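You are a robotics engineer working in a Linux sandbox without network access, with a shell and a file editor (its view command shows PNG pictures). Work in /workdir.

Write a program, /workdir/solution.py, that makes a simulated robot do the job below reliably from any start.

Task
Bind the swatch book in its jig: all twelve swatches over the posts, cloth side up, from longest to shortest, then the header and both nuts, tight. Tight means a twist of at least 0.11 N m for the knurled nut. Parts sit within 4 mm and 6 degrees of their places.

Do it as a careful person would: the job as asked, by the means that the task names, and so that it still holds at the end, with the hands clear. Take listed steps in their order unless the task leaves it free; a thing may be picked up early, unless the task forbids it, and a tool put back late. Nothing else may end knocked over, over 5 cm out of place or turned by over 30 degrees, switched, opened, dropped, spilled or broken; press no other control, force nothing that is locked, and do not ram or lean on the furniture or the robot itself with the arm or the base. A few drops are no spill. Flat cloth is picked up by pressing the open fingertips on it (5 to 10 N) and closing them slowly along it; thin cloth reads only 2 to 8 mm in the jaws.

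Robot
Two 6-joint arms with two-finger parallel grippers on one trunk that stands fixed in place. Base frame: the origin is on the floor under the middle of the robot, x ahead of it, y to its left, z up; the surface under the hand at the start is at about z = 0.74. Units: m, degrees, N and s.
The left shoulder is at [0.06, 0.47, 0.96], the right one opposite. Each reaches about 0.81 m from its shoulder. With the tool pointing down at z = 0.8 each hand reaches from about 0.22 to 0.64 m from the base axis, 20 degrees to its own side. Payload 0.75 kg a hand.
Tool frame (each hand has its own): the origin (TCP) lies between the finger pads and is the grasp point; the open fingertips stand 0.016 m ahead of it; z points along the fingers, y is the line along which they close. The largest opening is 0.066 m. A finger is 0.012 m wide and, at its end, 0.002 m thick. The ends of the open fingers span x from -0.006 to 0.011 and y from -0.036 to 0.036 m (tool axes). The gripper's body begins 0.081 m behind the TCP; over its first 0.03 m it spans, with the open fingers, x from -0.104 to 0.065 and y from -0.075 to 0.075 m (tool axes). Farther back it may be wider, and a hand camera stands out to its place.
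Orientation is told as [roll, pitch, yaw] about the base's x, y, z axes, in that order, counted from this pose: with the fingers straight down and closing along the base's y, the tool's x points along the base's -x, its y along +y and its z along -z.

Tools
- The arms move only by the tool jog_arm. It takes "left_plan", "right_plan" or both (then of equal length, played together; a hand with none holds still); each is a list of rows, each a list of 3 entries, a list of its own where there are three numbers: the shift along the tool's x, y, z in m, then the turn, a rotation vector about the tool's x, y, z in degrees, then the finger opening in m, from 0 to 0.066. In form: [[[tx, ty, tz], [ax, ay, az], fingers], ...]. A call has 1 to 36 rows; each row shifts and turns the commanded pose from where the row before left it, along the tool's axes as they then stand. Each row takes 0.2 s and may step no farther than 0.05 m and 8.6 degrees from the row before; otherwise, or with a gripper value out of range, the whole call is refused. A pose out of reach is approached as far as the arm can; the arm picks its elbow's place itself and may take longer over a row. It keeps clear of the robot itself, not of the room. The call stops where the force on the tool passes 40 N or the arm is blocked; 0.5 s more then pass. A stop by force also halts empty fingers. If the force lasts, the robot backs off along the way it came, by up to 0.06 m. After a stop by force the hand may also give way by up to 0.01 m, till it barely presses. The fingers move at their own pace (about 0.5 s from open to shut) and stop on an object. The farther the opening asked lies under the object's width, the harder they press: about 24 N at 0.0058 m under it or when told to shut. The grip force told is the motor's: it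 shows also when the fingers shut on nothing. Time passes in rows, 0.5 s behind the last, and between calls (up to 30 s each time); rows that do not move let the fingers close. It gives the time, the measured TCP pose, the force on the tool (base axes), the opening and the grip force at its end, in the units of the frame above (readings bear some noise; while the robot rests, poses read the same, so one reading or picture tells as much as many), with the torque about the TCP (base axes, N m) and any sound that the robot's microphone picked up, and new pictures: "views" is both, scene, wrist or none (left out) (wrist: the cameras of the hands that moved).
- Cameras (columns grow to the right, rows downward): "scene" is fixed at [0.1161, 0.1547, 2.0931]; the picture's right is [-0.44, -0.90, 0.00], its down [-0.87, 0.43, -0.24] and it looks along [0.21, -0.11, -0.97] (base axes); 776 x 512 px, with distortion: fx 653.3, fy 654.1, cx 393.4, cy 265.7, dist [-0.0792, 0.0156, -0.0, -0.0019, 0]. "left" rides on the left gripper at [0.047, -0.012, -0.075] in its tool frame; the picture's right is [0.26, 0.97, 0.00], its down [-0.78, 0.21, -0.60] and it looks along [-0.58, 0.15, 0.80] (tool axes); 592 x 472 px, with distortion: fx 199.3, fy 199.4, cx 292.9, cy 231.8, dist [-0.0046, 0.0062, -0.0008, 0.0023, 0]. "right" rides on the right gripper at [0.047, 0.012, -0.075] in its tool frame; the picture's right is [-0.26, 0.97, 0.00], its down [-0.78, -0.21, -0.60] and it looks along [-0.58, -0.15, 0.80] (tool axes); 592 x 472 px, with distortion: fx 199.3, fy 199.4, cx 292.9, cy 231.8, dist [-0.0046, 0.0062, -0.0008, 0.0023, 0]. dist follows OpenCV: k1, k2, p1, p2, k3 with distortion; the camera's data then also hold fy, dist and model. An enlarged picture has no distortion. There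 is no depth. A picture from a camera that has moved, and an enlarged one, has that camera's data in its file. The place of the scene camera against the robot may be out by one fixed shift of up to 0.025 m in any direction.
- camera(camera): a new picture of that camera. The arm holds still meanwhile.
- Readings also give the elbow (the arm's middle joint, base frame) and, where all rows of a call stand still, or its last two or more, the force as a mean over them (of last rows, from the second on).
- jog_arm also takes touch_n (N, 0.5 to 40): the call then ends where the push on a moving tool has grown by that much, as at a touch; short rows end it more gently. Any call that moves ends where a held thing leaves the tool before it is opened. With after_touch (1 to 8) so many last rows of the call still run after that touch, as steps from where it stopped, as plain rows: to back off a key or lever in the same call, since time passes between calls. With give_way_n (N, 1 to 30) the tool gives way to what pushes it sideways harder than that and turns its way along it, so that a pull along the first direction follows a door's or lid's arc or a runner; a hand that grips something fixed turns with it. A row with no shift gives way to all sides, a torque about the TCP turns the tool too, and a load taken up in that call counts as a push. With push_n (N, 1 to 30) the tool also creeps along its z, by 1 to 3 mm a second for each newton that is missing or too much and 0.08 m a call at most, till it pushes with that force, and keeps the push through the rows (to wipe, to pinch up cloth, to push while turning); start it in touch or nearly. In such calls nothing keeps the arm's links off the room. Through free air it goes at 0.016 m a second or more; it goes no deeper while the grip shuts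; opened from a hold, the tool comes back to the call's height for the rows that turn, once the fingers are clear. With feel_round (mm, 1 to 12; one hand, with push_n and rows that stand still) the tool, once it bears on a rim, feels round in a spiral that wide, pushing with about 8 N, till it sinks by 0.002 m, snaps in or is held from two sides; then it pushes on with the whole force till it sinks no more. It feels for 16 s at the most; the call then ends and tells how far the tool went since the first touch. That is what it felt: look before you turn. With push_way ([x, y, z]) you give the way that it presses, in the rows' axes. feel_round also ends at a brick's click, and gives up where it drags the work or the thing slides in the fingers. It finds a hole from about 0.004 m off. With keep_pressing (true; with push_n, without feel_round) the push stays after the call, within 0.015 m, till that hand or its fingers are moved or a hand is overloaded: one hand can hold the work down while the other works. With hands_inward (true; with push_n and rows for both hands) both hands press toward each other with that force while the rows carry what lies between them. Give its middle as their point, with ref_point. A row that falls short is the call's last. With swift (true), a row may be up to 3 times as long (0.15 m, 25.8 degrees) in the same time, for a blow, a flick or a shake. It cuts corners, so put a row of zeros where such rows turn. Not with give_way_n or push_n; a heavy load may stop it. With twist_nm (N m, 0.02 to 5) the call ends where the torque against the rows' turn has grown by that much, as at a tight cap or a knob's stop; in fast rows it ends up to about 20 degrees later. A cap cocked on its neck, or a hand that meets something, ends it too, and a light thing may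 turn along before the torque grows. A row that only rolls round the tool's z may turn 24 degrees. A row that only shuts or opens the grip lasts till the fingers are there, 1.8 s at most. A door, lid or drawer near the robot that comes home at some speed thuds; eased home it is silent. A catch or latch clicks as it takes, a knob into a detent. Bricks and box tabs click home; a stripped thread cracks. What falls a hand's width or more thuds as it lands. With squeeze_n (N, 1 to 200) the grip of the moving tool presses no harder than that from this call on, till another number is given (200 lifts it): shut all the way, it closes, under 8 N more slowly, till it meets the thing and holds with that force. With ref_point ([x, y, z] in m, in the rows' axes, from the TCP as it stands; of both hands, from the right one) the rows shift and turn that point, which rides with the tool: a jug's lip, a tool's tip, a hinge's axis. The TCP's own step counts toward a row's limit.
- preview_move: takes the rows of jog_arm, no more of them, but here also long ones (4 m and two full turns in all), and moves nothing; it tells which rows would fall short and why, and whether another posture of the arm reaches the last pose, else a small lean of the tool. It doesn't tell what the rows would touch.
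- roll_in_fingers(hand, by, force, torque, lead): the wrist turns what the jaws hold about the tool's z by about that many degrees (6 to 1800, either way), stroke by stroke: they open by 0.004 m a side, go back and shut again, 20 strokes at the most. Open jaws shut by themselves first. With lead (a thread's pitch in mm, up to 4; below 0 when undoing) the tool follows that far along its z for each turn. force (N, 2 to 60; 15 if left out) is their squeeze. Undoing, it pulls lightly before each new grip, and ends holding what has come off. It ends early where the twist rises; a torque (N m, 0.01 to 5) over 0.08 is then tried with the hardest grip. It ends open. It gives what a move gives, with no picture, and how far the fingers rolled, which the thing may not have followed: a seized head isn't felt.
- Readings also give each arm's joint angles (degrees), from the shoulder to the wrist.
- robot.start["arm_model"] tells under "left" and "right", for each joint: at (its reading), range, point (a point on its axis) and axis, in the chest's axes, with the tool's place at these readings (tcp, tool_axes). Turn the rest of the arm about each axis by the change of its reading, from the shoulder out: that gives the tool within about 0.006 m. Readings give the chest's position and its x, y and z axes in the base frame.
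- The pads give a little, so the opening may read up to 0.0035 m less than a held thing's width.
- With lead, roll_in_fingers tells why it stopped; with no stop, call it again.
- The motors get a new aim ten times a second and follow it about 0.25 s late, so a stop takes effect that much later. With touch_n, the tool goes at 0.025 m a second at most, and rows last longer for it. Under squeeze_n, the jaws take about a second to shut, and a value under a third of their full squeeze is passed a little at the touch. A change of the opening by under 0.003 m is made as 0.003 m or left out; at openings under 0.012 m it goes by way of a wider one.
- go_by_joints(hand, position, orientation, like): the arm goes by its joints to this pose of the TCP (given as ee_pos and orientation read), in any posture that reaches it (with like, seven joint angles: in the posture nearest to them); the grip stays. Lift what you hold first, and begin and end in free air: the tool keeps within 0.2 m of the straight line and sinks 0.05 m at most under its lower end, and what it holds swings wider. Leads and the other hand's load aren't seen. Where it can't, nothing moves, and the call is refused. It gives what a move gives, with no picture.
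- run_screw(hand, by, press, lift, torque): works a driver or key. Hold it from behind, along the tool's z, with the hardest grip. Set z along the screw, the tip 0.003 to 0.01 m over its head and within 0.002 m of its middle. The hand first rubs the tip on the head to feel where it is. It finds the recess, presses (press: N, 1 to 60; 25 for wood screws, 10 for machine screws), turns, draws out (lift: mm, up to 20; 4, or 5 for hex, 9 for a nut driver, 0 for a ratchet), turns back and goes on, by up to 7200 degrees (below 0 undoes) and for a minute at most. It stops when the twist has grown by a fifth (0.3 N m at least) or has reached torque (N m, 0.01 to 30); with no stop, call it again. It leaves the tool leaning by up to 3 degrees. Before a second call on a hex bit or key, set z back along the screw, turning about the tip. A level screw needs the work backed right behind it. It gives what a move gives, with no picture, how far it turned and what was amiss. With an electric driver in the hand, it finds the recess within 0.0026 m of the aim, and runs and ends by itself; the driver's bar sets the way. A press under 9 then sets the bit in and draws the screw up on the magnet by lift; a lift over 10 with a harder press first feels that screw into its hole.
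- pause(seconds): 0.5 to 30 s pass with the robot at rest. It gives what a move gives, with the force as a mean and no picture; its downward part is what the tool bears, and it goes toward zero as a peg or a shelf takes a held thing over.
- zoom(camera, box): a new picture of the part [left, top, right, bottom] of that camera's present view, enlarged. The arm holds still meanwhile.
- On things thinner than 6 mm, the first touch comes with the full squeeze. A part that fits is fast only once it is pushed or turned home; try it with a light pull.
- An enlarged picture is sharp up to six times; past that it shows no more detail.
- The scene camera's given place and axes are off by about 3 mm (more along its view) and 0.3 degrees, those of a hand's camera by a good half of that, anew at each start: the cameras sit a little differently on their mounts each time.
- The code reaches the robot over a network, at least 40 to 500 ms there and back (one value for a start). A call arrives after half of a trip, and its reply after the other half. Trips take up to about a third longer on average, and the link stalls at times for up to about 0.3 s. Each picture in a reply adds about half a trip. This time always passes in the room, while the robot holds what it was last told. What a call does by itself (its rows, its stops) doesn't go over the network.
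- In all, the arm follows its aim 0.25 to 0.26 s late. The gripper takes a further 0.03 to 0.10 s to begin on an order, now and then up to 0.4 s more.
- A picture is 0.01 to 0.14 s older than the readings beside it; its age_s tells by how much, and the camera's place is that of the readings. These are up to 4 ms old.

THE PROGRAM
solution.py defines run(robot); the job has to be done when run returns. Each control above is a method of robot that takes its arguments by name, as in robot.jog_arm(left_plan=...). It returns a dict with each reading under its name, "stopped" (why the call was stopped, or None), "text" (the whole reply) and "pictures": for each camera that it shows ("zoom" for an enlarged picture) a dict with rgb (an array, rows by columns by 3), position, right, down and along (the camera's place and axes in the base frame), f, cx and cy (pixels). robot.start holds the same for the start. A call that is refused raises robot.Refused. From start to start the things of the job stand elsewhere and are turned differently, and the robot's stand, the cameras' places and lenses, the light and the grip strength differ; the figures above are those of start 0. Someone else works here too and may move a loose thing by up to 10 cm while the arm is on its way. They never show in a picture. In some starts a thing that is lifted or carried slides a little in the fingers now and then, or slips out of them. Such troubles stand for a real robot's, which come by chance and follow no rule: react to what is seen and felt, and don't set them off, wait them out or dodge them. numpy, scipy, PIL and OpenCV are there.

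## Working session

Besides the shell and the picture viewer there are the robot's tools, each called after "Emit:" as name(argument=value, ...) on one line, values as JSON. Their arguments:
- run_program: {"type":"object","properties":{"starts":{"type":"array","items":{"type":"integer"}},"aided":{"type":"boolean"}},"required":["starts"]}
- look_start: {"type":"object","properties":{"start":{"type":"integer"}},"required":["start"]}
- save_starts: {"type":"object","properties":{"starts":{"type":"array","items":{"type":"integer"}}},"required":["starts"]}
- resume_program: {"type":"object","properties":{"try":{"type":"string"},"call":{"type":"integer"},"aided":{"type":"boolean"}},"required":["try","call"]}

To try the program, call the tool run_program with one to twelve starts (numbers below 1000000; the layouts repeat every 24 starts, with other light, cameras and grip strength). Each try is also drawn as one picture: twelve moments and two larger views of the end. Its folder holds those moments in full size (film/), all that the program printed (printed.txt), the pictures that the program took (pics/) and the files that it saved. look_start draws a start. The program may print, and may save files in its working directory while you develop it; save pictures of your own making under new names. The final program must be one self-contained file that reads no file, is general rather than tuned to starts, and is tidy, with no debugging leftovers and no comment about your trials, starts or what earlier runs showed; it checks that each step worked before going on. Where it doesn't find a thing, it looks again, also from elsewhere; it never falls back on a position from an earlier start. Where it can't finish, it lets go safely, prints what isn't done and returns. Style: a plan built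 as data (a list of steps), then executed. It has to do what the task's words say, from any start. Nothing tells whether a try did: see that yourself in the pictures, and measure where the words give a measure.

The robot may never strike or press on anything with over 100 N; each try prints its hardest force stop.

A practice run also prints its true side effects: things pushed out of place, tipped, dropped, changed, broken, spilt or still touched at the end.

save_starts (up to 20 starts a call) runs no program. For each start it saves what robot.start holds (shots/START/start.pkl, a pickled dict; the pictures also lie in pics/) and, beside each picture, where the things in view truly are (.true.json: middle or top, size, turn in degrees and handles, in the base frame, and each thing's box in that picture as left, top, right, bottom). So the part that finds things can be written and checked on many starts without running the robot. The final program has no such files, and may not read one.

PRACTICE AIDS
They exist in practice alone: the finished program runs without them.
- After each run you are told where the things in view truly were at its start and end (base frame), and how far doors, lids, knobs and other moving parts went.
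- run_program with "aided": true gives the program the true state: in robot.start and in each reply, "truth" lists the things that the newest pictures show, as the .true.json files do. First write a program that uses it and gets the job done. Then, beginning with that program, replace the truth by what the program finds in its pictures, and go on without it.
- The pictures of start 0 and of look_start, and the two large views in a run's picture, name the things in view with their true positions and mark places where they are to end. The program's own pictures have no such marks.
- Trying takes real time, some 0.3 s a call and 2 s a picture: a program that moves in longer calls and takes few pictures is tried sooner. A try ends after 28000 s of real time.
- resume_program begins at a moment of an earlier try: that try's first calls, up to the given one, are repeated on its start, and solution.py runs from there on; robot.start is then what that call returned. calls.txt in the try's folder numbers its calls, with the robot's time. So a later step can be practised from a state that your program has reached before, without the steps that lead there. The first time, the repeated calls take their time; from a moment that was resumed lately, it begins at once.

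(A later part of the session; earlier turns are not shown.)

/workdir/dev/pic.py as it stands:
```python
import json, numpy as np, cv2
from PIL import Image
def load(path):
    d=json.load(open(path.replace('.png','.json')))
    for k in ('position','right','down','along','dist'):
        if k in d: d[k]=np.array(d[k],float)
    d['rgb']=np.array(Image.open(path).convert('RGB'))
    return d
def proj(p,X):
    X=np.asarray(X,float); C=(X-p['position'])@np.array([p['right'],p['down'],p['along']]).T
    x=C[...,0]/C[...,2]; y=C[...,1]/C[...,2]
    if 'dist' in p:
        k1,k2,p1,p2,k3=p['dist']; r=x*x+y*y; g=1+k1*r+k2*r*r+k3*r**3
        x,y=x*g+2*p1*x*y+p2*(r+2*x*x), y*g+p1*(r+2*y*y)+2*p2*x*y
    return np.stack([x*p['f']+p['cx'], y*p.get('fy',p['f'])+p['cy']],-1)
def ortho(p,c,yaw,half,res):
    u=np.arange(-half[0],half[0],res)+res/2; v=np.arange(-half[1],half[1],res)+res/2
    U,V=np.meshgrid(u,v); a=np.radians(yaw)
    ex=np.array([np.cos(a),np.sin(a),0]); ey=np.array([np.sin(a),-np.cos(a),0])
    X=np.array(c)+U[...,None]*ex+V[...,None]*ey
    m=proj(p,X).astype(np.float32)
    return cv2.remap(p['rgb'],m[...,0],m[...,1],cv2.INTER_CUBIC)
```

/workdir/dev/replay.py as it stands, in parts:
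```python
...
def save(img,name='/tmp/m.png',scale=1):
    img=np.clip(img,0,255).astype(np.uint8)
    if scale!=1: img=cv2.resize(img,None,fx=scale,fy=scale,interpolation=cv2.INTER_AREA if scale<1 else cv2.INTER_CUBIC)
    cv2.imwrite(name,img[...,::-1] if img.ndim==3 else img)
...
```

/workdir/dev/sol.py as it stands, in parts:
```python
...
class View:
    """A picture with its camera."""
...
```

```bash
cd /workdir; cat src/f_calibrate.py src/g_route.py src/h_carry.py
```

```text
# ---------------------------------------------------------------- where a hand truly is

TRAVEL = 0.875                # height of the fingertips on the way from place to place


def park_pose(arm):
    return shift(0.02, arm.side * 0.22, 0.92) @ pointing(0, -arm.side * 90 * DEG)


def raised(T, z):
    return shift(z=max(z - T[2, 3], 0)) @ T


def travel(arm, T):
    """Up, across and down."""
    arm.move(arm.pulled_in(raised(arm.pose, TRAVEL)), arm.pulled_in(raised(T, TRAVEL)), T)


def fit_fingers(arm, view):
    """The place of the camera on the hand, from the fingers in its picture, and how sure that is."""
    covered, view.covered = view.covered, np.zeros_like(view.covered)
    edges = finger_edges(arm.width)
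    fit = fit_pose(view, lambda pose: [(edges, darkness, 0.0)], view.T @ inv(arm.mount), MOUNT_DOUBT, 0.003,
                   view.T @ inv(arm.told_mount))
    view.covered = covered
    return gap(view.T @ inv(arm.told_mount), fit.T), fit.support[0]


def match_heads(view, swatches, slack):
    """Pairs the heads in a picture with known swatches, allowing for one common shift."""
    x, y = view.T[:2, 3] + 0.1 * view.T[:2, 2]
    heads = find_heads(view, RIBS + SWATCH_THICK, span(x, 0.25), span(y, 0.25))
    if not heads:
        return []
    offsets = np.array([[T[:2, 3] - part.T[:2, 3] for part in swatches] for T in heads])
    shifts = [d for d in offsets.reshape(-1, 2) if np.linalg.norm(d) < slack] + [np.zeros(2)]
    common = max(shifts, key=lambda d: np.exp(-((offsets - d) ** 2).sum(2) / 0.02 ** 2).sum() - np.linalg.norm(d) / 0.1)
    pairs = []
    for i, j in np.argwhere(np.linalg.norm(offsets - common, axis=2) < 0.025):
        T = heads[i] @ level(0, 0, 0, 0 if heads[i][:3, 0] @ swatches[j].T[:3, 0] > 0 else np.pi)
        fit = fit_part(view, swatches[j], T, [0.02, 0.02, 0.02, slack, slack, 0.1], 0.002)
        if convincing(fit):
            pairs.append((swatches[j], fit.T))
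    return pairs


def calibrate(arm, table):
    """Learns the arm's errors from pictures of the swatches, taken with the hand in several postures."""
    swatches = [part for part in table.swatches if part.T is not None and not part.placed]
    own = sorted(swatches, key=lambda part: -arm.side * part.T[1, 3])[:6]
    board, posts = np.mean([part.T[:2, 3] for part in own], axis=0), table.posts[:2, 3]
    holes = np.array([(0, -HOLE_Y, 0), (0, HOLE_Y, 0)])
    sightings, mounts = [], []

    def misses(scaled):
        rows = [scaled]
        for q, told, known, rays in sightings:
            local = apply(inv(arm.hand(q, scaled * CALIBRATION_DOUBT) @ told @ arm.mount), known)
            rows.append((local - rays * np.linalg.norm(local, axis=1)[:, None]).ravel() / 0.001)
        return np.concatenate(rows)

    for place, z, lean, yaw in [(board - (0.03, 0), 0.92, 0, 0), (board, 0.88, 0, -50), (board + (0.06, 0), 0.88, 30, 0),
                                (board - (0.1, 0), 0.88, -10, 25), (board - (0.08, 0.1 * arm.side), 0.88, 25, -80),
                                (posts - (0.16, 0), 0.88, 0, 60), (posts - (0.05, 0), 0.88, 30, 0),
                                (posts, 0.88, 20, -50), (posts - (0.06, 0), 0.88, 10, 10)]:
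        arm.move(arm.pulled_in(shift(*place, z) @ pointing(lean * DEG, arm.side * yaw * DEG), 0.01))
        view = arm.look()
        mounts.append(fit_fingers(arm, view))
        best = sorted(mounts, key=lambda m: -m[1])[:max(len(mounts) * 2 // 3, 1)]
        arm.mount = inv(nudge(inv(arm.told_mount), np.median([m[0] for m in best], axis=0)))
        pairs = match_heads(view, swatches, 0.025 if len(sightings) > 1 else 0.06)
        if len(pairs) >= 2:
            sightings.append((arm.q, inv(arm.hand(arm.q)) @ view.hand, np.vstack([apply(part.T, holes) for part, _ in pairs]),
                              unit(np.vstack([apply(inv(view.T) @ T, holes) for _, T in pairs]))))
            result = least_squares(misses, arm.errors / CALIBRATION_DOUBT, loss="soft_l1", f_scale=2)
            arm.errors = result.x * CALIBRATION_DOUBT
        note("cal", arm.name, len(pairs), "fingers %.2f" % mounts[-1][1], mm(mounts[-1][0][:3]),
             "before", mm(np.mean([gap(p.T, T)[:3] for p, T in pairs], axis=0)) if pairs else None, "rms %.2f" % np.std(result.fun[23:]) if sightings else "")
    note("errors", np.round(arm.errors[:6] / DEG, 2), mm(arm.errors[6:9]), np.round(arm.errors[9:12] / DEG, 2), mm(arm.errors[12:15]), np.round(arm.errors[15:] / DEG, 2))
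    if len(sightings) < 4 or np.median(abs(result.fun[len(CALIBRATION_DOUBT):])) > 1.5:
        raise Trouble("the %s hand could not be located" % arm.name)


# ---------------------------------------------------------------- which hand takes a part, and how

HOVER = 0.028                 # above a grasp, from where the part is looked at
RELAY_COST = 2.5


@dataclass
class Leg:
    """One carry: an arm, the pose of its hand in the part's frame, and where the part is set down on the way."""
    arm: Arm
    grasp: np.ndarray
    cost: float
    stop: np.ndarray = None


def finger_points(opening):
    depth = np.r_[0:0.03:0.003, 0.03:0.1:0.008]
    rims = [np.c_[x * (TIP_HALF + 0.38 * depth), side * (opening / 2 + y + slope * depth), -depth]
            for side in (-1, 1) for x, y, slope in ((-1, 0, 0.11), (1, 0, 0.11), (-0.6, 0.0025, 0.47), (0.6, 0.0025, 0.47))]
    return np.vstack(rims)


def body_points():
    body = np.mgrid[-0.106:0.064:13j, -0.075:0.075:11j, -0.16:-0.097:2j].reshape(3, -1).T
    camera = np.mgrid[0.03:0.064:3j, -0.036:0.036:5j, -0.09:-0.076:2j].reshape(3, -1).T
    return np.vstack([body, camera])


class Room:
    """The heights around a part, widened by what the fingers and the hand's body have to keep off."""

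    def __init__(self, table, part):
        self.heights = table.heights(without=part)
        self.near = cv2.dilate(self.heights, np.ones((4, 4)))
        self.wide = cv2.dilate(self.heights, np.ones((19, 19)))
        self.fingers, self.body = finger_points(opening_for(part)), body_points()

    def admits(self, T, fingers=True):
        tips, body = apply(T, self.fingers), apply(T, self.body)
        return bool(np.all(body[:, 2] > self.wide[cells(body)] + 0.006)
                    and (not fingers or np.all(tips[:, 2] > self.near[cells(tips)] - 0.0025)))


def opening_for(part):
    return 0.028 if part.kind == "nut" else OPEN


def grasps_of(part):
    """Grasps across a flat part's width, with the fingers' lower corners level with its underside."""
    balance = -part.middle()[0]
    for behind in (balance, balance - 0.02, balance + 0.02):
        if 0.008 < behind < part.length - HEAD - 0.008:
            for lean in np.arange(-30, 41, 5) * DEG:
                depth = part.thick - TIP_HALF * abs(np.sin(lean))
                yield shift(-behind, 0, -depth) @ pointing(lean), (lean / (32 * DEG)) ** 2 + 20 * abs(behind - balance)


def strain(arm, T, rise):
    """What it costs to work with the hand here and that much higher; infinite beyond its reach."""
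    span = arm.outstretch(T)
    stretch = np.maximum(np.linalg.norm(span, axis=-1), np.linalg.norm(span + rise * UP, axis=-1))
    return np.where(stretch > STRETCH - 0.002, np.inf, (np.maximum(stretch - 0.55, 0) / 0.04) ** 2)


def workable(arm, room, T, fingers=True):
    return room.admits(T, fingers) and arm.posture(T) is not None


def stack_top(table):
    return BACK_TOP + sum(part.thick for part in table.parts if part.placed and part.kind != "nut")


def final_legs(arms, table, room, part):
    """The grasps with which a flat part can be brought down over the posts."""
    seat = shift(z=stack_top(table) + part.thick + 0.004 - POST_TOP) @ table.posts
    legs = [Leg(arm, G, cost + strain(arm, seat @ G, POST_TOP + part.thick + 0.012 - seat[2, 3]))
            for arm in arms for G, cost in grasps_of(part)]
    return [leg for leg in legs if leg.cost < np.inf and workable(leg.arm, room, seat @ leg.grasp, fingers=False)]


def free_stops(table, room, part):
    """Places where a part can be set down: on bare table, or on the ribs that another swatch has left."""
    x0, x1, half = HEAD - part.length, HEAD, WIDTH / 2
    if part.kind == "nut":
        x0, x1, half = -NUT_RADIUS, NUT_RADIUS, NUT_RADIUS
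    outline = np.array([(x, y, 0) for x in np.linspace(x0, x1, int(part.length / 0.008) + 2) for y in np.linspace(-half, half, 7)])
    core = part.middle() + 0.55 * (outline - part.middle())
    crowded = cv2.dilate(room.heights, np.ones((13, 13)))
    middles = np.mgrid[0.2:0.62:0.008, -0.25:0.35:0.015, 0:1:1j].reshape(3, -1).T
    for yaw in [0] if part.kind == "nut" else np.arange(-180, 180, 15) * DEG:
        T = level(0, 0, TABLE + part.thick, yaw) @ shift(*-part.middle())
        free = np.all(crowded[cells(middles[:, None] + apply(T, outline))] < TABLE + 0.001, axis=1)
        for middle in middles[free][np.all(table.top[cells(middles[free][:, None] + apply(T, core))], axis=1)]:
            yield shift(*middle) @ T
    for middle in table.slots if part.kind == "swatch" else []:
        for yaw in np.array([0, -15, 15, 180, 165, 195]) * DEG:
            T = middle @ level(0, 0, 0, yaw) @ shift(*-part.middle())
            if np.all(crowded[cells(apply(T, outline))] < RIBS + 0.0015):
                yield T


def route(arms, table, part):
    """The first leg of the best way to the posts: straight there, or to a stop from which a hand gets there."""
    room = Room(table, part)
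    finals = final_legs(arms, table, room, part)
    firsts = [Leg(arm, G, cost + strain(arm, part.T @ G, 0.012)) for arm in arms for G, cost in grasps_of(part)]
    firsts = [leg for leg in firsts if leg.cost < np.inf and workable(leg.arm, room, part.T @ leg.grasp)]
    direct = [Leg(leg.arm, leg.grasp, leg.cost + strain(leg.arm, part.T @ leg.grasp, 0.012)) for leg in finals]
    direct = [leg for leg in direct if leg.cost < np.inf and workable(leg.arm, room, part.T @ leg.grasp)]
    best = min(direct, key=lambda leg: leg.cost, default=Leg(None, None, np.inf))
    if firsts and finals and best.cost > RELAY_COST:
        stops = np.array(list(free_stops(table, room, part))).reshape(-1, 4, 4)
        put, take = (np.array([leg.cost + strain(leg.arm, stops @ leg.grasp, 0.012) for leg in legs]) for legs in (firsts, finals))
        totals = RELAY_COST + put.min(0) + take.min(0)
        for k in np.argsort(totals):
            if totals[k] >= best.cost:
                break
            chosen = [next((i for i in np.argsort(costs[:, k]) if costs[i, k] < np.inf
                            and workable(legs[i].arm, room, stops[k] @ legs[i].grasp)), None)
                      for legs, costs in ((firsts, put), (finals, take))]
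            if None not in chosen and RELAY_COST + put[chosen[0], k] + take[chosen[1], k] < best.cost:
                first = firsts[chosen[0]]
                best = Leg(first.arm, first.grasp, RELAY_COST + put[chosen[0], k] + take[chosen[1], k], stops[k])
                best.then = finals[chosen[1]]
    if best.arm is None:
        raise Trouble("no hand can bring %s to the posts" % part.name)
    return best


# ---------------------------------------------------------------- taking a part and setting it down

SQUEEZE = 0.006               # how far under a part's width the fingers are told to go


def head_corners(part, grow):
    corners = part.corners(grow)
    return np.maximum(corners, (-0.05, -1, -1))


def refit(arm, part):
    """The pose of a lying part as the hand's camera shows it; None if it is not about where it was."""
    view = arm.look(head_corners(part, 0.012), part.T)
    fit = locate(view, part, part.T, [0.006, 0.006, 0.003, 1 * DEG, 1 * DEG, 4 * DEG], 0.012)
    note("  refit", part.name, dshow(gap(part.T, fit.T)), fit.seen.round(2), fit.support.round(2))
    return fit.T if convincing(fit) else None


def inspect(arm, view=None):
    """Measures anew how the held part sits in the fingers."""
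    part = arm.held
    if abs(arm.width - WIDTH) > 0.005:
        raise Trouble("%s is not in the fingers" % part.name)
    view = view or arm.look(head_corners(part, 0.012), arm.pose @ arm.load)
    for pitch in np.array([0, 8, -8, 16, -16, 26, -26]) * DEG:
        start = view.hand @ frame(turn((0, pitch, 0))) @ arm.load
        fit = locate(view, part, start, [0.004, 0.002, 0.004, 3 * DEG, 6 * DEG, 2 * DEG], 0.01)
        note("  inspect", dshow(gap(view.hand @ arm.load, fit.T)), fit.seen.round(2), fit.support.round(2), "at", show(fit.T))
        if convincing(fit, 0.45) and fit.support[:2].sum() > 1.3:
            arm.load = inv(view.hand) @ fit.T
            return fit.T
    raise Trouble("%s is not to be seen in the fingers" % part.name)


def take(arm, table, part, grasp):
    """Picks a flat part up by its sides."""
    arm.opening = OPEN
    travel(arm, arm.pulled_in(shift(z=HOVER) @ part.T @ grasp))
    for rise in (0.009, -0.0025):
        seen = refit(arm, part)
        if seen is None:
            raise Trouble("%s is not where it was" % part.name)
        part.T = levelled(seen)
        goal = shift(z=rise) @ part.T @ grasp
        arm.move(goal, step=0.008, free=rise > 0)
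        note("  down", dshow(gap(goal, arm.pose)), mm(arm.miss(goal)))
    arm.grip(WIDTH - SQUEEZE - 0.002)
    note("  grip", mm(arm.width), arm.reply[arm.name + "_finger_force"], mm(arm.miss(goal)))
    lying = inv(arm.pose) @ part.T
    pitch = np.arctan2(lying[2, 0], -lying[0, 0])
    arm.held, arm.load = part, shift(lying[0, 3], 0, lying[2, 3]) @ frame(turn((0, pitch, 0)) @ DOWN)
    if part.T[2, 3] - part.thick > RIBS - 0.004:
        table.slots.append(part.T @ shift(*part.middle()))
    arm.move(arm.pulled_in(shift(z=0.03) @ arm.pose), step=0.01)
    inspect(arm)


def let_go(arm):
    arm.grip(OPEN)
    arm.held = None


def set_down(arm, table, stop):
    """Lays the held part on the table or the ribs."""
    part = arm.held
    travel(arm, arm.pulled_in(shift(z=0.015) @ stop @ inv(arm.load)))
    inspect(arm)
    arm.move(shift(z=0.005) @ stop @ inv(arm.load), step=0.008)
    arm.move(shift(z=-0.001) @ stop @ inv(arm.load), step=0.008, free=False)
    let_go(arm)
    part.T = stop
    arm.move(arm.pulled_in(shift(z=HOVER) @ arm.pose), step=0.01)
    seen = refit(arm, part)
    if seen is None:
        raise Trouble("%s does not lie where it was set down" % part.name)
    part.T = seen


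# ---------------------------------------------------------------- over the posts

def both_posts(grow):
    return np.vstack([post_corners(y, grow) for y in (-HOLE_Y, HOLE_Y)])


def sight_posts(arm, table, posts):
    """Brings the held part up behind the posts and measures both in one picture."""
    part = arm.held
    rise = max(stack_top(table) + part.thick + 0.009 - POST_TOP, -0.010)
    eye = apply(inv(arm.load), arm.mount[:3, 3])
    behind = posts @ shift(-HEAD - max((rise + 0.018) * (HEAD - eye[0]) / eye[2], 0.015), 0, rise)
    travel(arm, arm.pulled_in(behind @ shift(-0.012) @ inv(arm.load)))
    arm.move(behind @ inv(arm.load), step=0.008)
    shown = np.vstack([apply(posts, np.maximum(both_posts(0.008), (-1, -1, -0.025))), apply(arm.pose @ arm.load, head_corners(part, 0.003))])
    view = arm.look(shown)
    view.cover(part.corners(0.0005), inspect(arm, view))
    found = fit_posts(view, posts)
    note("  posts", None if found is None else mm(found[:3, 3] - table.posts[:3, 3]))
    if found is None:
        raise Trouble("the posts are not to be seen")
    return found


def holding(arm, T):
    """The hand's pose for a pose of the held part; at the end of its reach, the part's tail may hang a little."""
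    for pitch in np.arange(7) * DEG:
        hand = T @ frame(turn((0, -pitch, 0))) @ inv(arm.load)
        if np.linalg.norm(arm.outstretch(hand)) < STRETCH + 0.004:
            return hand
    raise Trouble("%s sits too far askew in the fingers" % arm.held.name)


def lower(arm, posts, depth):
    """Takes the held part's underside this far below the tips, stirring where it catches; tells if it got there."""
    part, holes = arm.held, arm.load[:3, 3]
    goal = holding(arm, shift(z=part.thick - depth) @ posts)
    for stir in (0, 0.0013, 0.002, 0.0028):
        arm.creep(goal, holes, free=False, stir=stir)
        note("   lowered", mm(arm.miss(goal, holes)))
        seen = inspect(arm)
        reached = posts[2, 3] - apply(seen, [(0, y, -part.thick) for y in (-HOLE_Y, HOLE_Y)])[:, 2].max()
        note("  DEPTH", part.name, arm.name, mm(stir), mm(depth), mm(reached), mm(seen[:2, 3] - posts[:2, 3]))
        if reached > depth - 0.004:
            return True
    return False


def thread(arm, table):
    """Brings the held flat part down over the posts and leaves it on the stack."""
    part, posts = arm.held, table.posts
    last = max(POST_TOP - stack_top(table) - 0.005, THREAD_LENGTH + 0.007)
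    stages = np.r_[0.008, np.linspace(THREAD_LENGTH + 0.007, last, int(np.ceil((last - THREAD_LENGTH - 0.007) / 0.014)) + 1)]
    for attempt in range(4):
        posts = sight_posts(arm, table, posts)
        above = holding(arm, shift(z=part.thick + 0.008) @ posts)
        arm.move(arm.pulled_in(raised(arm.pose, above[2, 3])), above, step=0.008)
        arm.settle(shift(z=-0.004) @ above, arm.load[:3, 3], across=0.0013, height=0.003, tries=2)
        if all(lower(arm, posts, depth) for depth in stages):
            break
        arm.move(holding(arm, shift(z=part.thick + 0.010) @ posts), step=0.006, free=False)
    else:
        raise Trouble("%s did not go over the posts" % part.name)
    let_go(arm)
    part.T = shift(z=stack_top(table) + part.thick - POST_TOP) @ posts
    arm.move(arm.pulled_in(shift(z=0.02) @ arm.pose), step=0.01)
    seen = refit(arm, part)
    part.placed = True
```

```bash
cd /workdir; cat dev/build.sh dev/dbg.py dev/t_pick.py dev/t_nut.py dev/synth.py dev/nutsearch.py dev/fits.py
```

```text
#!/bin/bash
# usage: build.sh [test file] [state file] -> solution.py
cd /workdir; cat src/*.py > solution.py
if [ -n "$1" ]; then cat dev/dbg.py "$1" >> solution.py; fi
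if [ -n "$2" ]; then echo "BLOB = '$(base64 -w0 $2)'" >> solution.py; fi
cat src/*.py dev/dbg.py > dev/sol.py
python3 -m py_compile solution.py
# ---- development only
import pickle, traceback
np.set_printoptions(precision=4, suppress=True, linewidth=200)
LOG = []; STATE = {'n': 0, 't': 0, 'pics': 0}; FITS = []
NOTES = []
class Spy:
    def __init__(s, robot):
        s._r = robot; s.start = robot.start; s.Refused = robot.Refused; s.truth = robot.start.get('truth')
    def __getattr__(s, name):
        def call(**k):
            r = getattr(s._r, name)(**k); STATE['n'] += 1; STATE['t'] = r.get('time', STATE['t'])
            LOG.append((STATE['n'], name, k, {a: (b if a != 'pictures' else {c: {x: y for x, y in p.items() if x != 'rgb'} for c, p in b.items()}) for a, b in r.items()}))
            STATE['pics'] += len(r.get('pictures') or {})
            if r.get('truth'): s.truth = r['truth']
            if 'heard' in r.get('text', '') or 'sound' in r.get('text', ''): note('SOUND', [l for l in r['text'].split('\n') if 'heard' in l or 'sound' in l])
            return r
        return call
def note(*a):
    NOTES.append('%d t%.0f ' % (STATE['n'], STATE['t']) + ' '.join(str(x) for x in a))
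def dump(**more):
    pickle.dump(LOG, open('log.pkl', 'wb')); open('notes.txt', 'w').write('\n'.join(NOTES) + '\n')
    pickle.dump(FITS, open('fits.pkl', 'wb'))
    if more: pickle.dump(more, open('more.pkl', 'wb'))
def mm(v): return np.round(np.array(v) * 1000, 1)
def show(T): return '%s yaw %.1f tilt %s' % (mm(T[:3, 3]), heading(T) / DEG, np.round(T[:2, 2] / DEG, 1))
def dshow(d): return '%s %s' % (mm(d[:3]), np.round(np.array(d[3:]) / DEG, 1))
def freeze(arms, table):
    import zlib
    A = [{k: v for k, v in a.__dict__.items() if k not in ('robot', 'reply', 'lens', 'held')} for a in arms]
    B = {k: v for k, v in table.__dict__.items() if k not in ('robot', 'swatches', 'header', 'nuts', 'parts')}
    L = [{k: v for k, v in a.lens.__dict__.items() if k not in ('img',)} for a in arms]
    held = [table.parts.index(a.held) if a.held else None for a in arms]
    open('state_%d.bin' % STATE['n'], 'wb').write(zlib.compress(pickle.dumps((A, B, L, held, [(p.T, p.placed) for p in table.parts]))))
def thaw(robot, blob):
    import zlib, base64
    A, B, L, held, P = pickle.loads(zlib.decompress(base64.b64decode(blob)))
    table = Table(robot); table.__dict__.update(B); arms = []
    for p, (T, placed) in zip(table.parts, P): p.T, p.placed = T, placed
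    for a, l, h in zip(A, L, held):
        arm = Arm.__new__(Arm); arm.__dict__.update(a); arm.robot = robot
        arm.lens = View.__new__(View); arm.lens.__dict__.update(l); arm.held = None if h is None else table.parts[h]; arms.append(arm)
    return arms, table

def _record(name):
    import zlib
    inner = globals()[name]
    def wrapped(view, part, *a, **k):
        item = dict(n=STATE['n'], pic=STATE['pics'], name=name, T=view.T.copy(), covered=zlib.compress(view.covered.tobytes()), hand=getattr(view, 'hand', None),
                    part=(part.kind, part.name, part.length, part.thick) if isinstance(part, Part) else part, a=a, k=k)
        r = inner(view, part, *a, **k); item['result'] = r.T if isinstance(r, Fit) else r; FITS.append(item)
        return r
    globals()[name] = wrapped
for _n in ('locate', 'fit_posts'):
    if _n in globals(): _record(_n)
def run(robot):
    robot = Spy(robot)
    arms = [Arm(robot, n) for n in ('left', 'right')]; table = Table(robot)
    try:
        for a in arms: a.swing_to(park_pose(a))
        table.survey()
        for a in arms:
            calibrate(a, table); travel(a, park_pose(a))
        last = None
        for part in (table.swatches + [table.header])[:COUNT]:
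            while not part.placed:
                leg = route(arms, table, part)
                note('== PART', part.name, leg.arm.name, 'lean', round(np.arctan2(leg.grasp[0, 2], -leg.grasp[2, 2]) / DEG), mm(leg.grasp[0, 3]), 'stop' if leg.stop is not None else '')
                if last not in (None, leg.arm): travel(last, park_pose(last))
                last = leg.arm
                take(leg.arm, table, part, leg.grasp)
                if leg.stop is None: thread(leg.arm, table)
                else: set_down(leg.arm, table, leg.stop)
        travel(last, park_pose(last)); freeze(arms, table)
    except Exception:
        traceback.print_exc(limit=-3)
    finally:
        dump()
COUNT = 13
def run(robot):
    robot = Spy(robot)
    arms, table = thaw(robot, BLOB)
    try:
        arm = arms[0]; nut = min(table.nuts, key=lambda n: n.T[1, 3]); arm.opening = 0.03
        az = np.arctan2(*(nut.T[:2, 3] - arm.points[1][:2])[::-1])
        G = shift(*nut.T[:3, 3]) @ shift(z=-0.006) @ pointing(35 * DEG, az) @ shift(z=0.005)
        travel(arm, shift(z=0.028) @ G); arm.look(); v = arm.look(nut.corners(0.015), nut.T); V.append((STATE['pics'], v.T, nut.T))
        arm.move(shift(z=0.008) @ G, step=.008); v = arm.look(nut.corners(0.015), nut.T); V.append((STATE['pics'], v.T, nut.T))
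        arm.move(shift(z=-0.002) @ G, step=.008); arm.grip(0.0); v = arm.look(nut.corners(0.015), nut.T); V.append((STATE['pics'], v.T, nut.T)); print(arm.width)
        load = inv(arm.pose) @ nut.T
        tip = table.posts @ shift(y=0.02)
        az = np.arctan2(*(tip[:2, 3] - arm.points[1][:2])[::-1])
        G = shift(*tip[:3, 3]) @ shift(z=0.010) @ pointing(35 * DEG, az) @ shift(z=0.005)
        travel(arm, shift(z=0.02) @ G); arm.look(); v = arm.look(nut.corners(0.025), arm.pose @ load); V.append((STATE['pics'], v.T, arm.pose @ load))
        arm.move(shift(z=0.004) @ G, step=.008); v = arm.look(nut.corners(0.02), arm.pose @ load); V.append((STATE['pics'], v.T, arm.pose @ load))
    except Exception:
        traceback.print_exc(limit=-3)
    finally:
        dump(V=V)
V = []
import sys,time; sys.path.insert(0,'/workdir/dev')
from replay import *
JIG={0:(.452,.02),1:(.402,.12),2:(.452,.02),3:(.452,.07),4:(.402,.12),5:(.452,.02),7:(.452,.02),8:(.452,-.03),10:(.502,.07),12:(.452,.07),14:(.452,-.03),15:(.452,.12),20:(.452,.02),22:(.502,.07),23:(.502,.12)}
def synth(s):
    class R: start=pickle.load(open(f'/workdir/shots/{s}/start.pkl','rb'))
    arms=[Arm(R,h) for h in('left','right')]; tb=Table(None); tr=truth(s)
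    names='black brown red orange yellow green teal blue purple pink beige white'.split()
    g=lambda n:[t for t in tr if t['name'].startswith(n)]
    for p,n in zip(tb.swatches,names):
        if g(n): p.T=true_pose(g(n)[0])
    tb.header.T=true_pose(g('book header')[0])
    for p,t in zip(tb.nuts,g('knurled')): p.T=true_pose(t)
    j=g('swatch book back')[0]['centre'][:2] if g('swatch book back') else JIG[s]
    tb.posts=level(j[0]+.076,j[1],POST_TOP)
    X,Y=np.meshgrid(XS,YS,indexing='ij'); tb.top=np.uint8(X>j[0]-.212); tb.fixed=np.full(X.shape,TABLE,np.float32)
    for near,far in((2,6),(3,7)):
        a,b=[tb.swatches[k].T@shift(*tb.swatches[k].middle()) for k in(near,far)]
        c=a.copy(); c[:3,3]=(a[:3,3]+b[:3,3])/2
        raise_to(tb.fixed,apply(c,[[x,y,-.005] for x in(-.12,.12) for y in(-.127,.127)]))
    for p in tb.swatches: raise_to(tb.fixed,apply(p.T,p.corners())*[1,1,0]+[0,0,RIBS])
    raise_to(tb.fixed,apply(tb.posts,jig_corners()))
    for y in(-.02,.02): raise_to(tb.fixed,apply(tb.posts,post_corners(y)))
    tb.fixed=np.maximum(tb.fixed,np.float32(np.where(X>j[0]+.235,RIBS+2*(X-j[0]-.235),TABLE)))
    return arms,tb
def lean_of(G): return round(np.arctan2(G[0,2],-G[2,2])/DEG)
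if __name__=='__main__':
  for s in map(int,sys.argv[1:]):
    try: arms,tb=synth(s)
    except Exception as e: print(s,'synth',repr(e)); continue
    out=[]; t0=time.time()
    for p in tb.swatches+[tb.header]:
        try:
            l=route(arms,tb,p); o='%s%d'%(l.arm.name[0],lean_of(l.grasp))
            if l.stop is not None: o+='>%s>%s%d'%('rib' if l.stop[2,3]>.755 else 'tab',l.then.arm.name[0],lean_of(l.then.grasp))
            out.append(o+'(%.1f)'%l.cost)
        except Trouble as e: out.append('FAIL')
        if p.kind=='swatch': tb.slots.append(p.T@shift(*p.middle()))
        p.T=shift(z=stack_top(tb)+p.thick-POST_TOP)@tb.posts; p.placed=True
    print(s,tb.posts[:2,3],' '.join(out),'%.0fs'%(time.time()-t0),flush=True)
import sys; sys.path.insert(0,'/workdir/dev')
from synth import *
def bdist(P,lo,hi):
    return np.linalg.norm(np.maximum(np.maximum(np.array(lo)-P,P-np.array(hi)),0),axis=-1)
def hand_dist(P,arm,o):
    """distance of points (hand frame) from the hand's parts"""
    d=np.minimum(bdist(P,(-.036,-.075,-.135),(.025,.075,-.097)),bdist(P,(-.107,-.023,-.155),(-.036,.023,-.097)))
    d=np.minimum(d,bdist(P,(-.032,-.032,-.24),(.032,.032,-.135)))
    d=np.minimum(d,np.linalg.norm(P-arm.mount[:3,3]+(0,0,.004),axis=-1)-.015)
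    e=np.clip(-P[...,2],0,.06); y=abs(P[...,1])-o/2
    f=np.stack([np.maximum(np.maximum(-(TIP_HALF+.38*e)-P[...,0],P[...,0]-(TIP_HALF+.33*e)),0),np.maximum(np.maximum(.11*e-y,y-.0025-.47*e),0),np.maximum(np.maximum(P[...,2],-.097-P[...,2]),0)],-1)
    return np.minimum(d,.92*np.linalg.norm(f,axis=-1))
def reach(arm,T):
    s=arm.outstretch(T); n=np.linalg.norm(s,axis=-1)
    j2=90-np.degrees(np.arcsin(s[...,2]/n))-np.degrees(np.arccos(np.minimum(n/.606,1)))-11.2
    return np.where(n>.601,-1,69.3-j2)
def obstacles(tb,n):
    h=tb.heights(n); h[h>.84]=TABLE; X,Y=np.meshgrid(XS,YS,indexing='ij')
    near=np.hypot(X-n.T[0,3],Y-n.T[1,3]); edge=cv2.morphologyEx(h,cv2.MORPH_GRADIENT,np.ones((3,3)))>.002
    ii,jj=np.indices(h.shape)
    k=(near<.16)&(h>TABLE+.002)&(h<.83)&((edge&((ii+jj)%5==0)&((near<.04)|(h>.77)))|((ii%14==0)&(jj%14==0)))
    P=[np.c_[X[k],Y[k],h[k]]]
    for y in(-.02,.02): P.append(apply(tb.posts,[(0,y,-z) for z in np.arange(.002,.078,.004)]))
    return np.vstack(P),np.r_[np.zeros(k.sum()),np.full(38,.003)]
def search(arm,tb,n,offs=((.028,0),(.046,.012),(.046,-.012),(.066,.02),(.066,-.02),(.066,0))):
    p=n.T[:3,3]; az0=np.arctan2(*(p[:2]-arm.points[1][:2])[::-1]); O,rad=obstacles(tb,n); rows=[]
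    L,D,Rr=[a.ravel() for a in np.meshgrid(np.arange(0,60,3),np.arange(-90,91,6),np.arange(-180,180,10),indexing='ij')]
    psi=np.degrees(np.arcsin(np.sin(L*DEG)*abs(np.sin(Rr*DEG))))
    R=Rotation.from_euler('ZY',np.c_[az0+D*DEG,-L*DEG]).as_matrix()@DOWN@Rotation.from_euler('z',(Rr*DEG)[:,None]).as_matrix()
    for o,e in offs:
        T=np.tile(np.eye(4),(len(R),1,1)); T[:,:3,:3]=R; T[:,:3,3]=p-(0,0,.0045)+R@np.array([0,e,.0015])
        low=T[:,2,3]-abs(R[:,2,1])*(o/2+.0025)-abs(R[:,2,0])*TIP_HALF
        cam=T[:,2,3]+R[:,2]@(arm.mount[:3,3]-(0,0,.004))-.015
        d405=T[:,2,3]+R[:,2]@(-.107,0,-.097)-abs(R[:,2,1])*.023
        r=np.minimum(reach(arm,T),reach(arm,shift(z=.01)@T)); ok=np.where((r>0)&(psi<=36)&(low>TABLE)&(cam>TABLE+.004)&(d405>TABLE+.004))[0]
        for ch in np.array_split(ok,len(ok)//400+1):
            if len(ch)==0: continue
            P=np.einsum('nji,nkj->nki',R[ch],O[None]-T[ch,None,:3,3])
            m=(hand_dist(P,arm,o)-rad); m[:,O[:,2]<.76]+=.002; m=m.min(1)
            rows.append(np.c_[m*1000,r[ch],psi[ch],L[ch],D[ch],Rr[ch],np.full(len(ch),o*1000),np.full(len(ch),e*1000)])
    return np.vstack(rows) if rows else np.zeros((0,8))
if __name__=='__main__':
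  for s in map(int,sys.argv[1:]):
    arms,tb=synth(s)
    for n in tb.nuts:
        if n.T is None or np.linalg.norm(n.T[:2,3]-tb.posts[:2,3])>.125: continue
        A=[np.c_[r,np.full(len(r),k)] for k,r in enumerate(search(a,tb,n) for a in arms)]; A=np.vstack(A)
        print(s,tb.posts[:2,3],n.T[:2,3].round(3).tolist())
        for lim in(1,12,24,36):
            B=A[A[:,2]<=lim]
            if len(B): b=B[np.argmax(np.minimum(B[:,0],3*B[:,1]+2))]; print('   psi<=%d margin %.0f j2room %.1f psi %.0f lean %d daz %d roll %d open %d off %d arm %d'%(lim,*b),flush=True)
import sys; sys.path.insert(0,'/workdir/dev')
from replay import *
import zlib, sol
def pics(run):
    fs=[f for f in glob.glob(run+'/pics/*.png') if not f.split('/')[-1].startswith('000_')]
    return sorted(fs,key=lambda f:int(f.split('/')[-1].split('_')[0]))
def view_of(run,it,fs=None):
    v=View(load((fs or pics(run))[it['pic']-1])); v.T=it['T']; v.hand=it['hand']
    v.covered=np.frombuffer(zlib.decompress(it['covered']),np.uint8).reshape(v.height,v.width).copy(); return v
def items(run): return pickle.load(open(run+'/fits.pkl','rb'))
def draw(v,part,Ts,scale=1):
    img=cv2.resize(v.img*(1-.3*v.covered[...,None]),None,fx=scale,fy=scale,interpolation=cv2.INTER_CUBIC)
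    for T,c in zip(Ts,[(0,255,0),(255,0,0),(0,255,255)]):
        for e,_,_ in edges_of(v,part,T)(T):
            for u in v.project(e[:,:3],T): cv2.circle(img,tuple(np.clip((u+.5)*scale,-999,9999).astype(int).tolist()),1,c,-1)
    return img
```

View /workdir/start0/pics/000_scene.png

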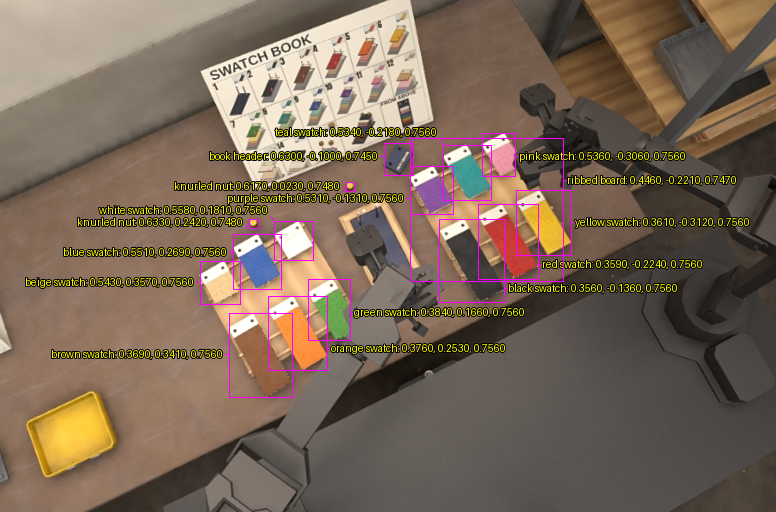

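```bash
cd /workdir; ls runs; cat dev/replay.py | head -40; python3 - <<'E'
import json,glob
for s in range(24):
    t=json.load(open(f'shots/{s}/pics/000_scene.true.json')) if glob.glob(f'shots/{s}/pics/000_scene.true.json') else None
    if t is None: print(glob.glob(f'shots/{s}/*')); break
    t=t if isinstance(t,list) else t.get('things',t)
    if s==0: 
        for x in t: print(x)
E
```

```text
003_start1
004_start1
005_start1
006_start1
007_start0
007_start6
008_start0
009_start0
010_start17
010_start4
011_start10
011_start20
011_start25
011_start3
011_start32
011_start38
011_start42
011_start9
012_start6
013_start0
014_start0
014_start3
015_start0
015_start3
016_start0
016_start3
017_start0
018_start0
019_start0
020_start0
021_start0
import sys, glob, json, pickle
sys.path.insert(0,'/workdir/dev')
from pic import load
from sol import *
np.set_printoptions(precision=2, suppress=True, linewidth=200)
class Fake:
    """replays the pictures of a run in order"""
    def __init__(s, run, first=1):
        s.fs=[f for f in sorted(glob.glob(run+'/pics/*.png')) if int(f.split('/')[-1].split('_')[0])>=first]; s.fs.sort(key=lambda f:int(f.split('/')[-1].split('_')[0]))
    def camera(s,camera): return {'pictures':{camera:load(s.fs.pop(0))}}
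    def zoom(s,camera,box): return {'pictures':{'zoom':load(s.fs.pop(0))}}
def truth(s):
    return json.load(open(f'/workdir/shots/{s%24}/pics/000_scene.true.json'))['things']
def true_pose(t):
    T=level(*t['centre'][:2],t['foot_top_z'][1],np.radians(t['yaw']+90))
    return T if 'nut' in t['name'] else T@shift(t['size'][1]/2-.012)
SURVEYS=sorted(glob.glob('/workdir/runs/01[01]_start*'))
def num(run): return int(run.split('start')[1].split('/')[0])
def save(img,name='/tmp/m.png',scale=1):
    img=np.clip(img,0,255).astype(np.uint8)
    if scale!=1: img=cv2.resize(img,None,fx=scale,fy=scale,interpolation=cv2.INTER_AREA if scale<1 else cv2.INTER_CUBIC)
    cv2.imwrite(name,img[...,::-1] if img.ndim==3 else img)
def grid(ims,cols):
    h=max(i.shape[0] for i in ims); w=max(i.shape[1] for i in ims)
    out=np.zeros((h*((len(ims)+cols-1)//cols),w*cols,3),np.float32)
    for k,i in enumerate(ims):
        if i.ndim==2: i=np.repeat(i[...,None],3,2)
        out[k//cols*h:k//cols*h+i.shape[0],k%cols*w:k%cols*w+i.shape[1]]=i
    return out
{'name': 'black swatch', 'centre': [0.356, -0.136, 0.756], 'size': [0.058, 0.172, 0.005], 'yaw': -88.0, 'tilt': 0, 'foot_top_z': [0.754, 0.759], 'box': [439, 219, 504, 302]}
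{'name': 'brown swatch', 'centre': [0.369, 0.341, 0.756], 'size': [0.058, 0.162, 0.005], 'yaw': -85.0, 'tilt': 0, 'foot_top_z': [0.754, 0.759], 'box': [229, 313, 292, 397]}
{'name': 'red swatch', 'centre': [0.359, -0.224, 0.756], 'size': [0.058, 0.152, 0.005], 'yaw': -88.0, 'tilt': 0, 'foot_top_z': [0.754, 0.759], 'box': [478, 204, 538, 279]}
{'name': 'orange swatch', 'centre': [0.376, 0.253, 0.756], 'size': [0.058, 0.142, 0.005], 'yaw': -85.0, 'tilt': 0, 'foot_top_z': [0.754, 0.759], 'box': [268, 296, 327, 370]}
{'name': 'yellow swatch', 'centre': [0.361, -0.312, 0.756], 'size': [0.058, 0.132, 0.005], 'yaw': -88.0, 'tilt': 0, 'foot_top_z': [0.754, 0.759], 'box': [516, 190, 571, 255]}
{'name': 'green swatch', 'centre': [0.384, 0.166, 0.756], 'size': [0.058, 0.122, 0.005], 'yaw': -85.0, 'tilt': 0, 'foot_top_z': [0.754, 0.759], 'box': [308, 279, 350, 340]}
{'name': 'teal swatch', 'centre': [0.534, -0.218, 0.756], 'size': [0.058, 0.112, 0.005], 'yaw': -88.0, 'tilt': 0, 'foot_top_z': [0.754, 0.759], 'box': [443, 145, 491, 200]}
{'name': 'blue swatch', 'centre': [0.551, 0.269, 0.756], 'size': [0.058, 0.102, 0.005], 'yaw': -85.0, 'tilt': 0, 'foot_top_z': [0.754, 0.759], 'box': [233, 234, 281, 289]}
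{'name': 'purple swatch', 'centre': [0.531, -0.131, 0.756], 'size': [0.058, 0.092, 0.005], 'yaw': -88.0, 'tilt': 0, 'foot_top_z': [0.754, 0.759], 'box': [410, 166, 453, 214]}
{'name': 'pink swatch', 'centre': [0.536, -0.306, 0.756], 'size': [0.058, 0.082, 0.005], 'yaw': -88.0, 'tilt': 0, 'foot_top_z': [0.754, 0.759], 'box': [482, 133, 515, 176]}
{'name': 'beige swatch', 'centre': [0.543, 0.357, 0.756], 'size': [0.058, 0.072, 0.005], 'yaw': -85.0, 'tilt': 0, 'foot_top_z': [0.754, 0.759], 'box': [200, 261, 240, 304]}
{'name': 'white swatch', 'centre': [0.558, 0.181, 0.756], 'size': [0.058, 0.062, 0.005], 'yaw': -85.0, 'tilt': 0, 'foot_top_z': [0.754, 0.759], 'box': [274, 221, 313, 260]}
{'name': 'book header', 'centre': [0.63, -0.1, 0.745], 'size': [0.058, 0.042, 0.01], 'yaw': -56.0, 'tilt': 0, 'foot_top_z': [0.74, 0.75], 'box': [384, 143, 413, 175]}
{'name': 'knurled nut', 'centre': [0.633, 0.242, 0.748], 'size': [0.017, 0.016, 0.016], 'yaw': -74.0, 'tilt': 0, 'foot_top_z': [0.74, 0.756], 'box': [249, 219, 258, 228]}
{'name': 'knurled nut', 'centre': [0.617, 0.023, 0.748], 'size': [0.017, 0.016, 0.016], 'yaw': 77.0, 'tilt': 0, 'foot_top_z': [0.74, 0.756], 'box': [346, 182, 354, 191]}
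{'name': 'ribbed board', 'centre': [0.446, -0.221, 0.747], 'size': [0.25, 0.236, 0.014], 'yaw': -88.0, 'tilt': 0, 'foot_top_z': [0.74, 0.754], 'box': [410, 138, 563, 281]}
```

```bash
cd /workdir; ls runs/017_start0/pics/*.png runs/018_start0/pics/*.png runs/019_start0/pics/*.png | tail -40; cat dev/mont.py; cat runs/018_start0/printed.txt | tail -5
```

```text
runs/017_start0/pics/443_left.png
runs/017_start0/pics/444_zoom.png
runs/017_start0/pics/446_zoom.png
runs/017_start0/pics/449_zoom.png
runs/017_start0/pics/451_left.png
runs/017_start0/pics/452_zoom.png
runs/017_start0/pics/454_zoom.png
runs/019_start0/pics/442_scene.png
import sys
from PIL import Image, ImageDraw
def mont(fs, out, cols=2, scale=1.0):
    ims=[Image.open(f).convert('RGB') for f in fs]
    ims=[i.resize((int(i.width*scale),int(i.height*scale)),Image.LANCZOS) for i in ims]
    w=max(i.width for i in ims); h=max(i.height for i in ims)
    W=Image.new('RGB',(w*cols,h*((len(ims)+cols-1)//cols)))
    for j,i in enumerate(ims):
        ImageDraw.Draw(i).text((3,3),fs[j].split('/')[-1],fill=(255,255,0))
        W.paste(i,((j%cols)*w,(j//cols)*h))
    W.save(out)
if __name__=='__main__':
    mont(sys.argv[3:], '/tmp/m.png', int(sys.argv[1]), float(sys.argv[2]))
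    path += self.leg(last, T, path[-1] if path else self.q, step)
            ~~~~~~~~^^^^^^^^^^^^^^^^^^^^^^^^^^^^^^^^^^^^^^^^^^^^^
  File "solution.py", line 475, in leg
    raise Trouble("the joints do not allow a move")
<run_path>.Trouble: the joints do not allow a movels: cannot access 'runs/018_start0/pics/*.png': No such file or directory
```

```bash
cd /workdir; python3 dev/mont.py 2 1.0 runs/017_start0/pics/{446,449,452,454}_zoom.png
```

```text
(no output)
```

View /tmp/m.png

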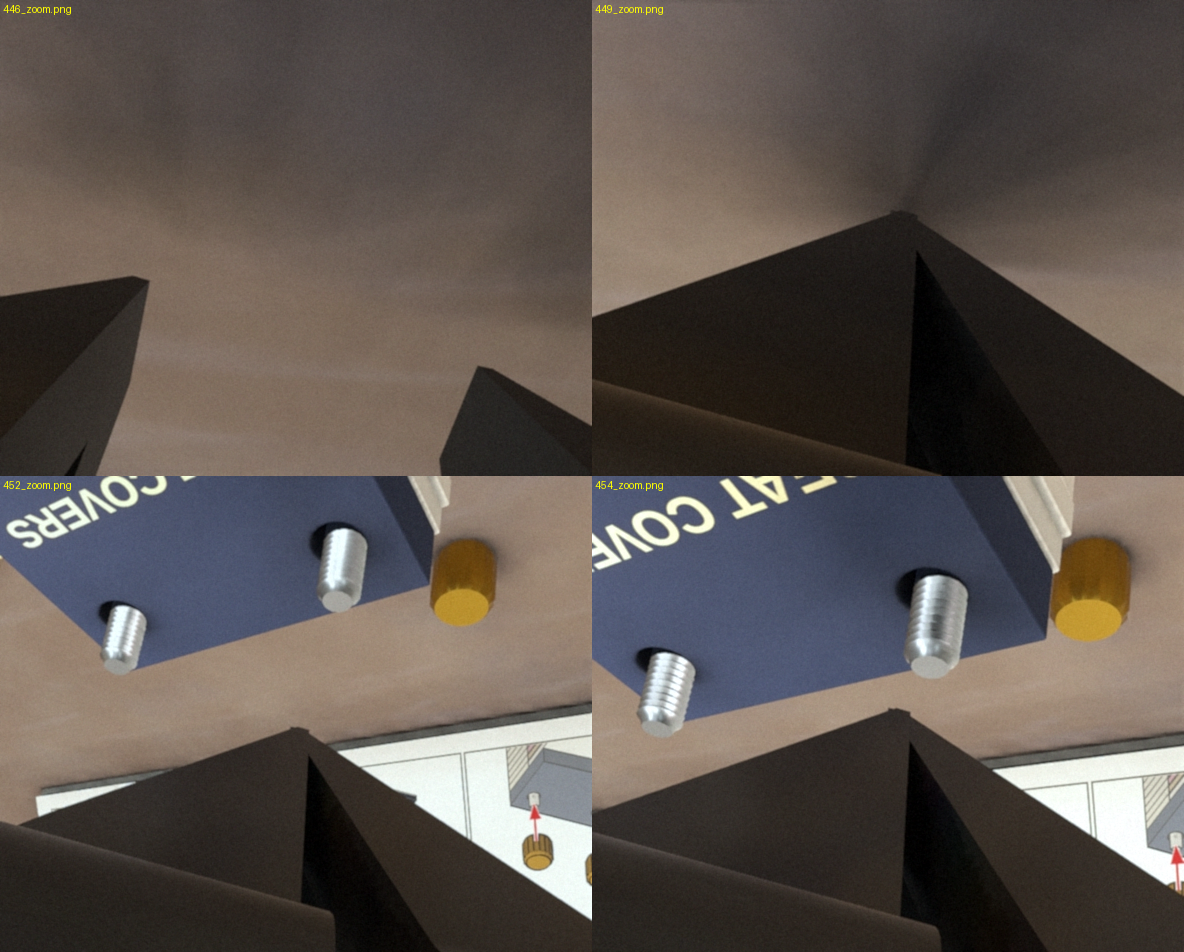

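```bash
cd /workdir
python3 - <<'E'
import sys; sys.path.insert(0,'dev')
from fits import *
M=pickle.load(open('runs/017_start0/more.pkl','rb'))['V']
v=View(load('runs/017_start0/pics/454_zoom.png')); v.T=M[-1][1]
print(v.T,v.focal)
img=cv2.resize(v.img[40:220,290:560],None,fx=4,fy=4,interpolation=cv2.INTER_CUBIC)
save(img)
E
```

```text
[[ 0.51  0.36  0.78  0.45]
 [ 0.85 -0.06 -0.53  0.08]
 [-0.14  0.93 -0.33  0.89]
 [ 0.    0.    0.    1.  ]] [935.2 935.2]
```

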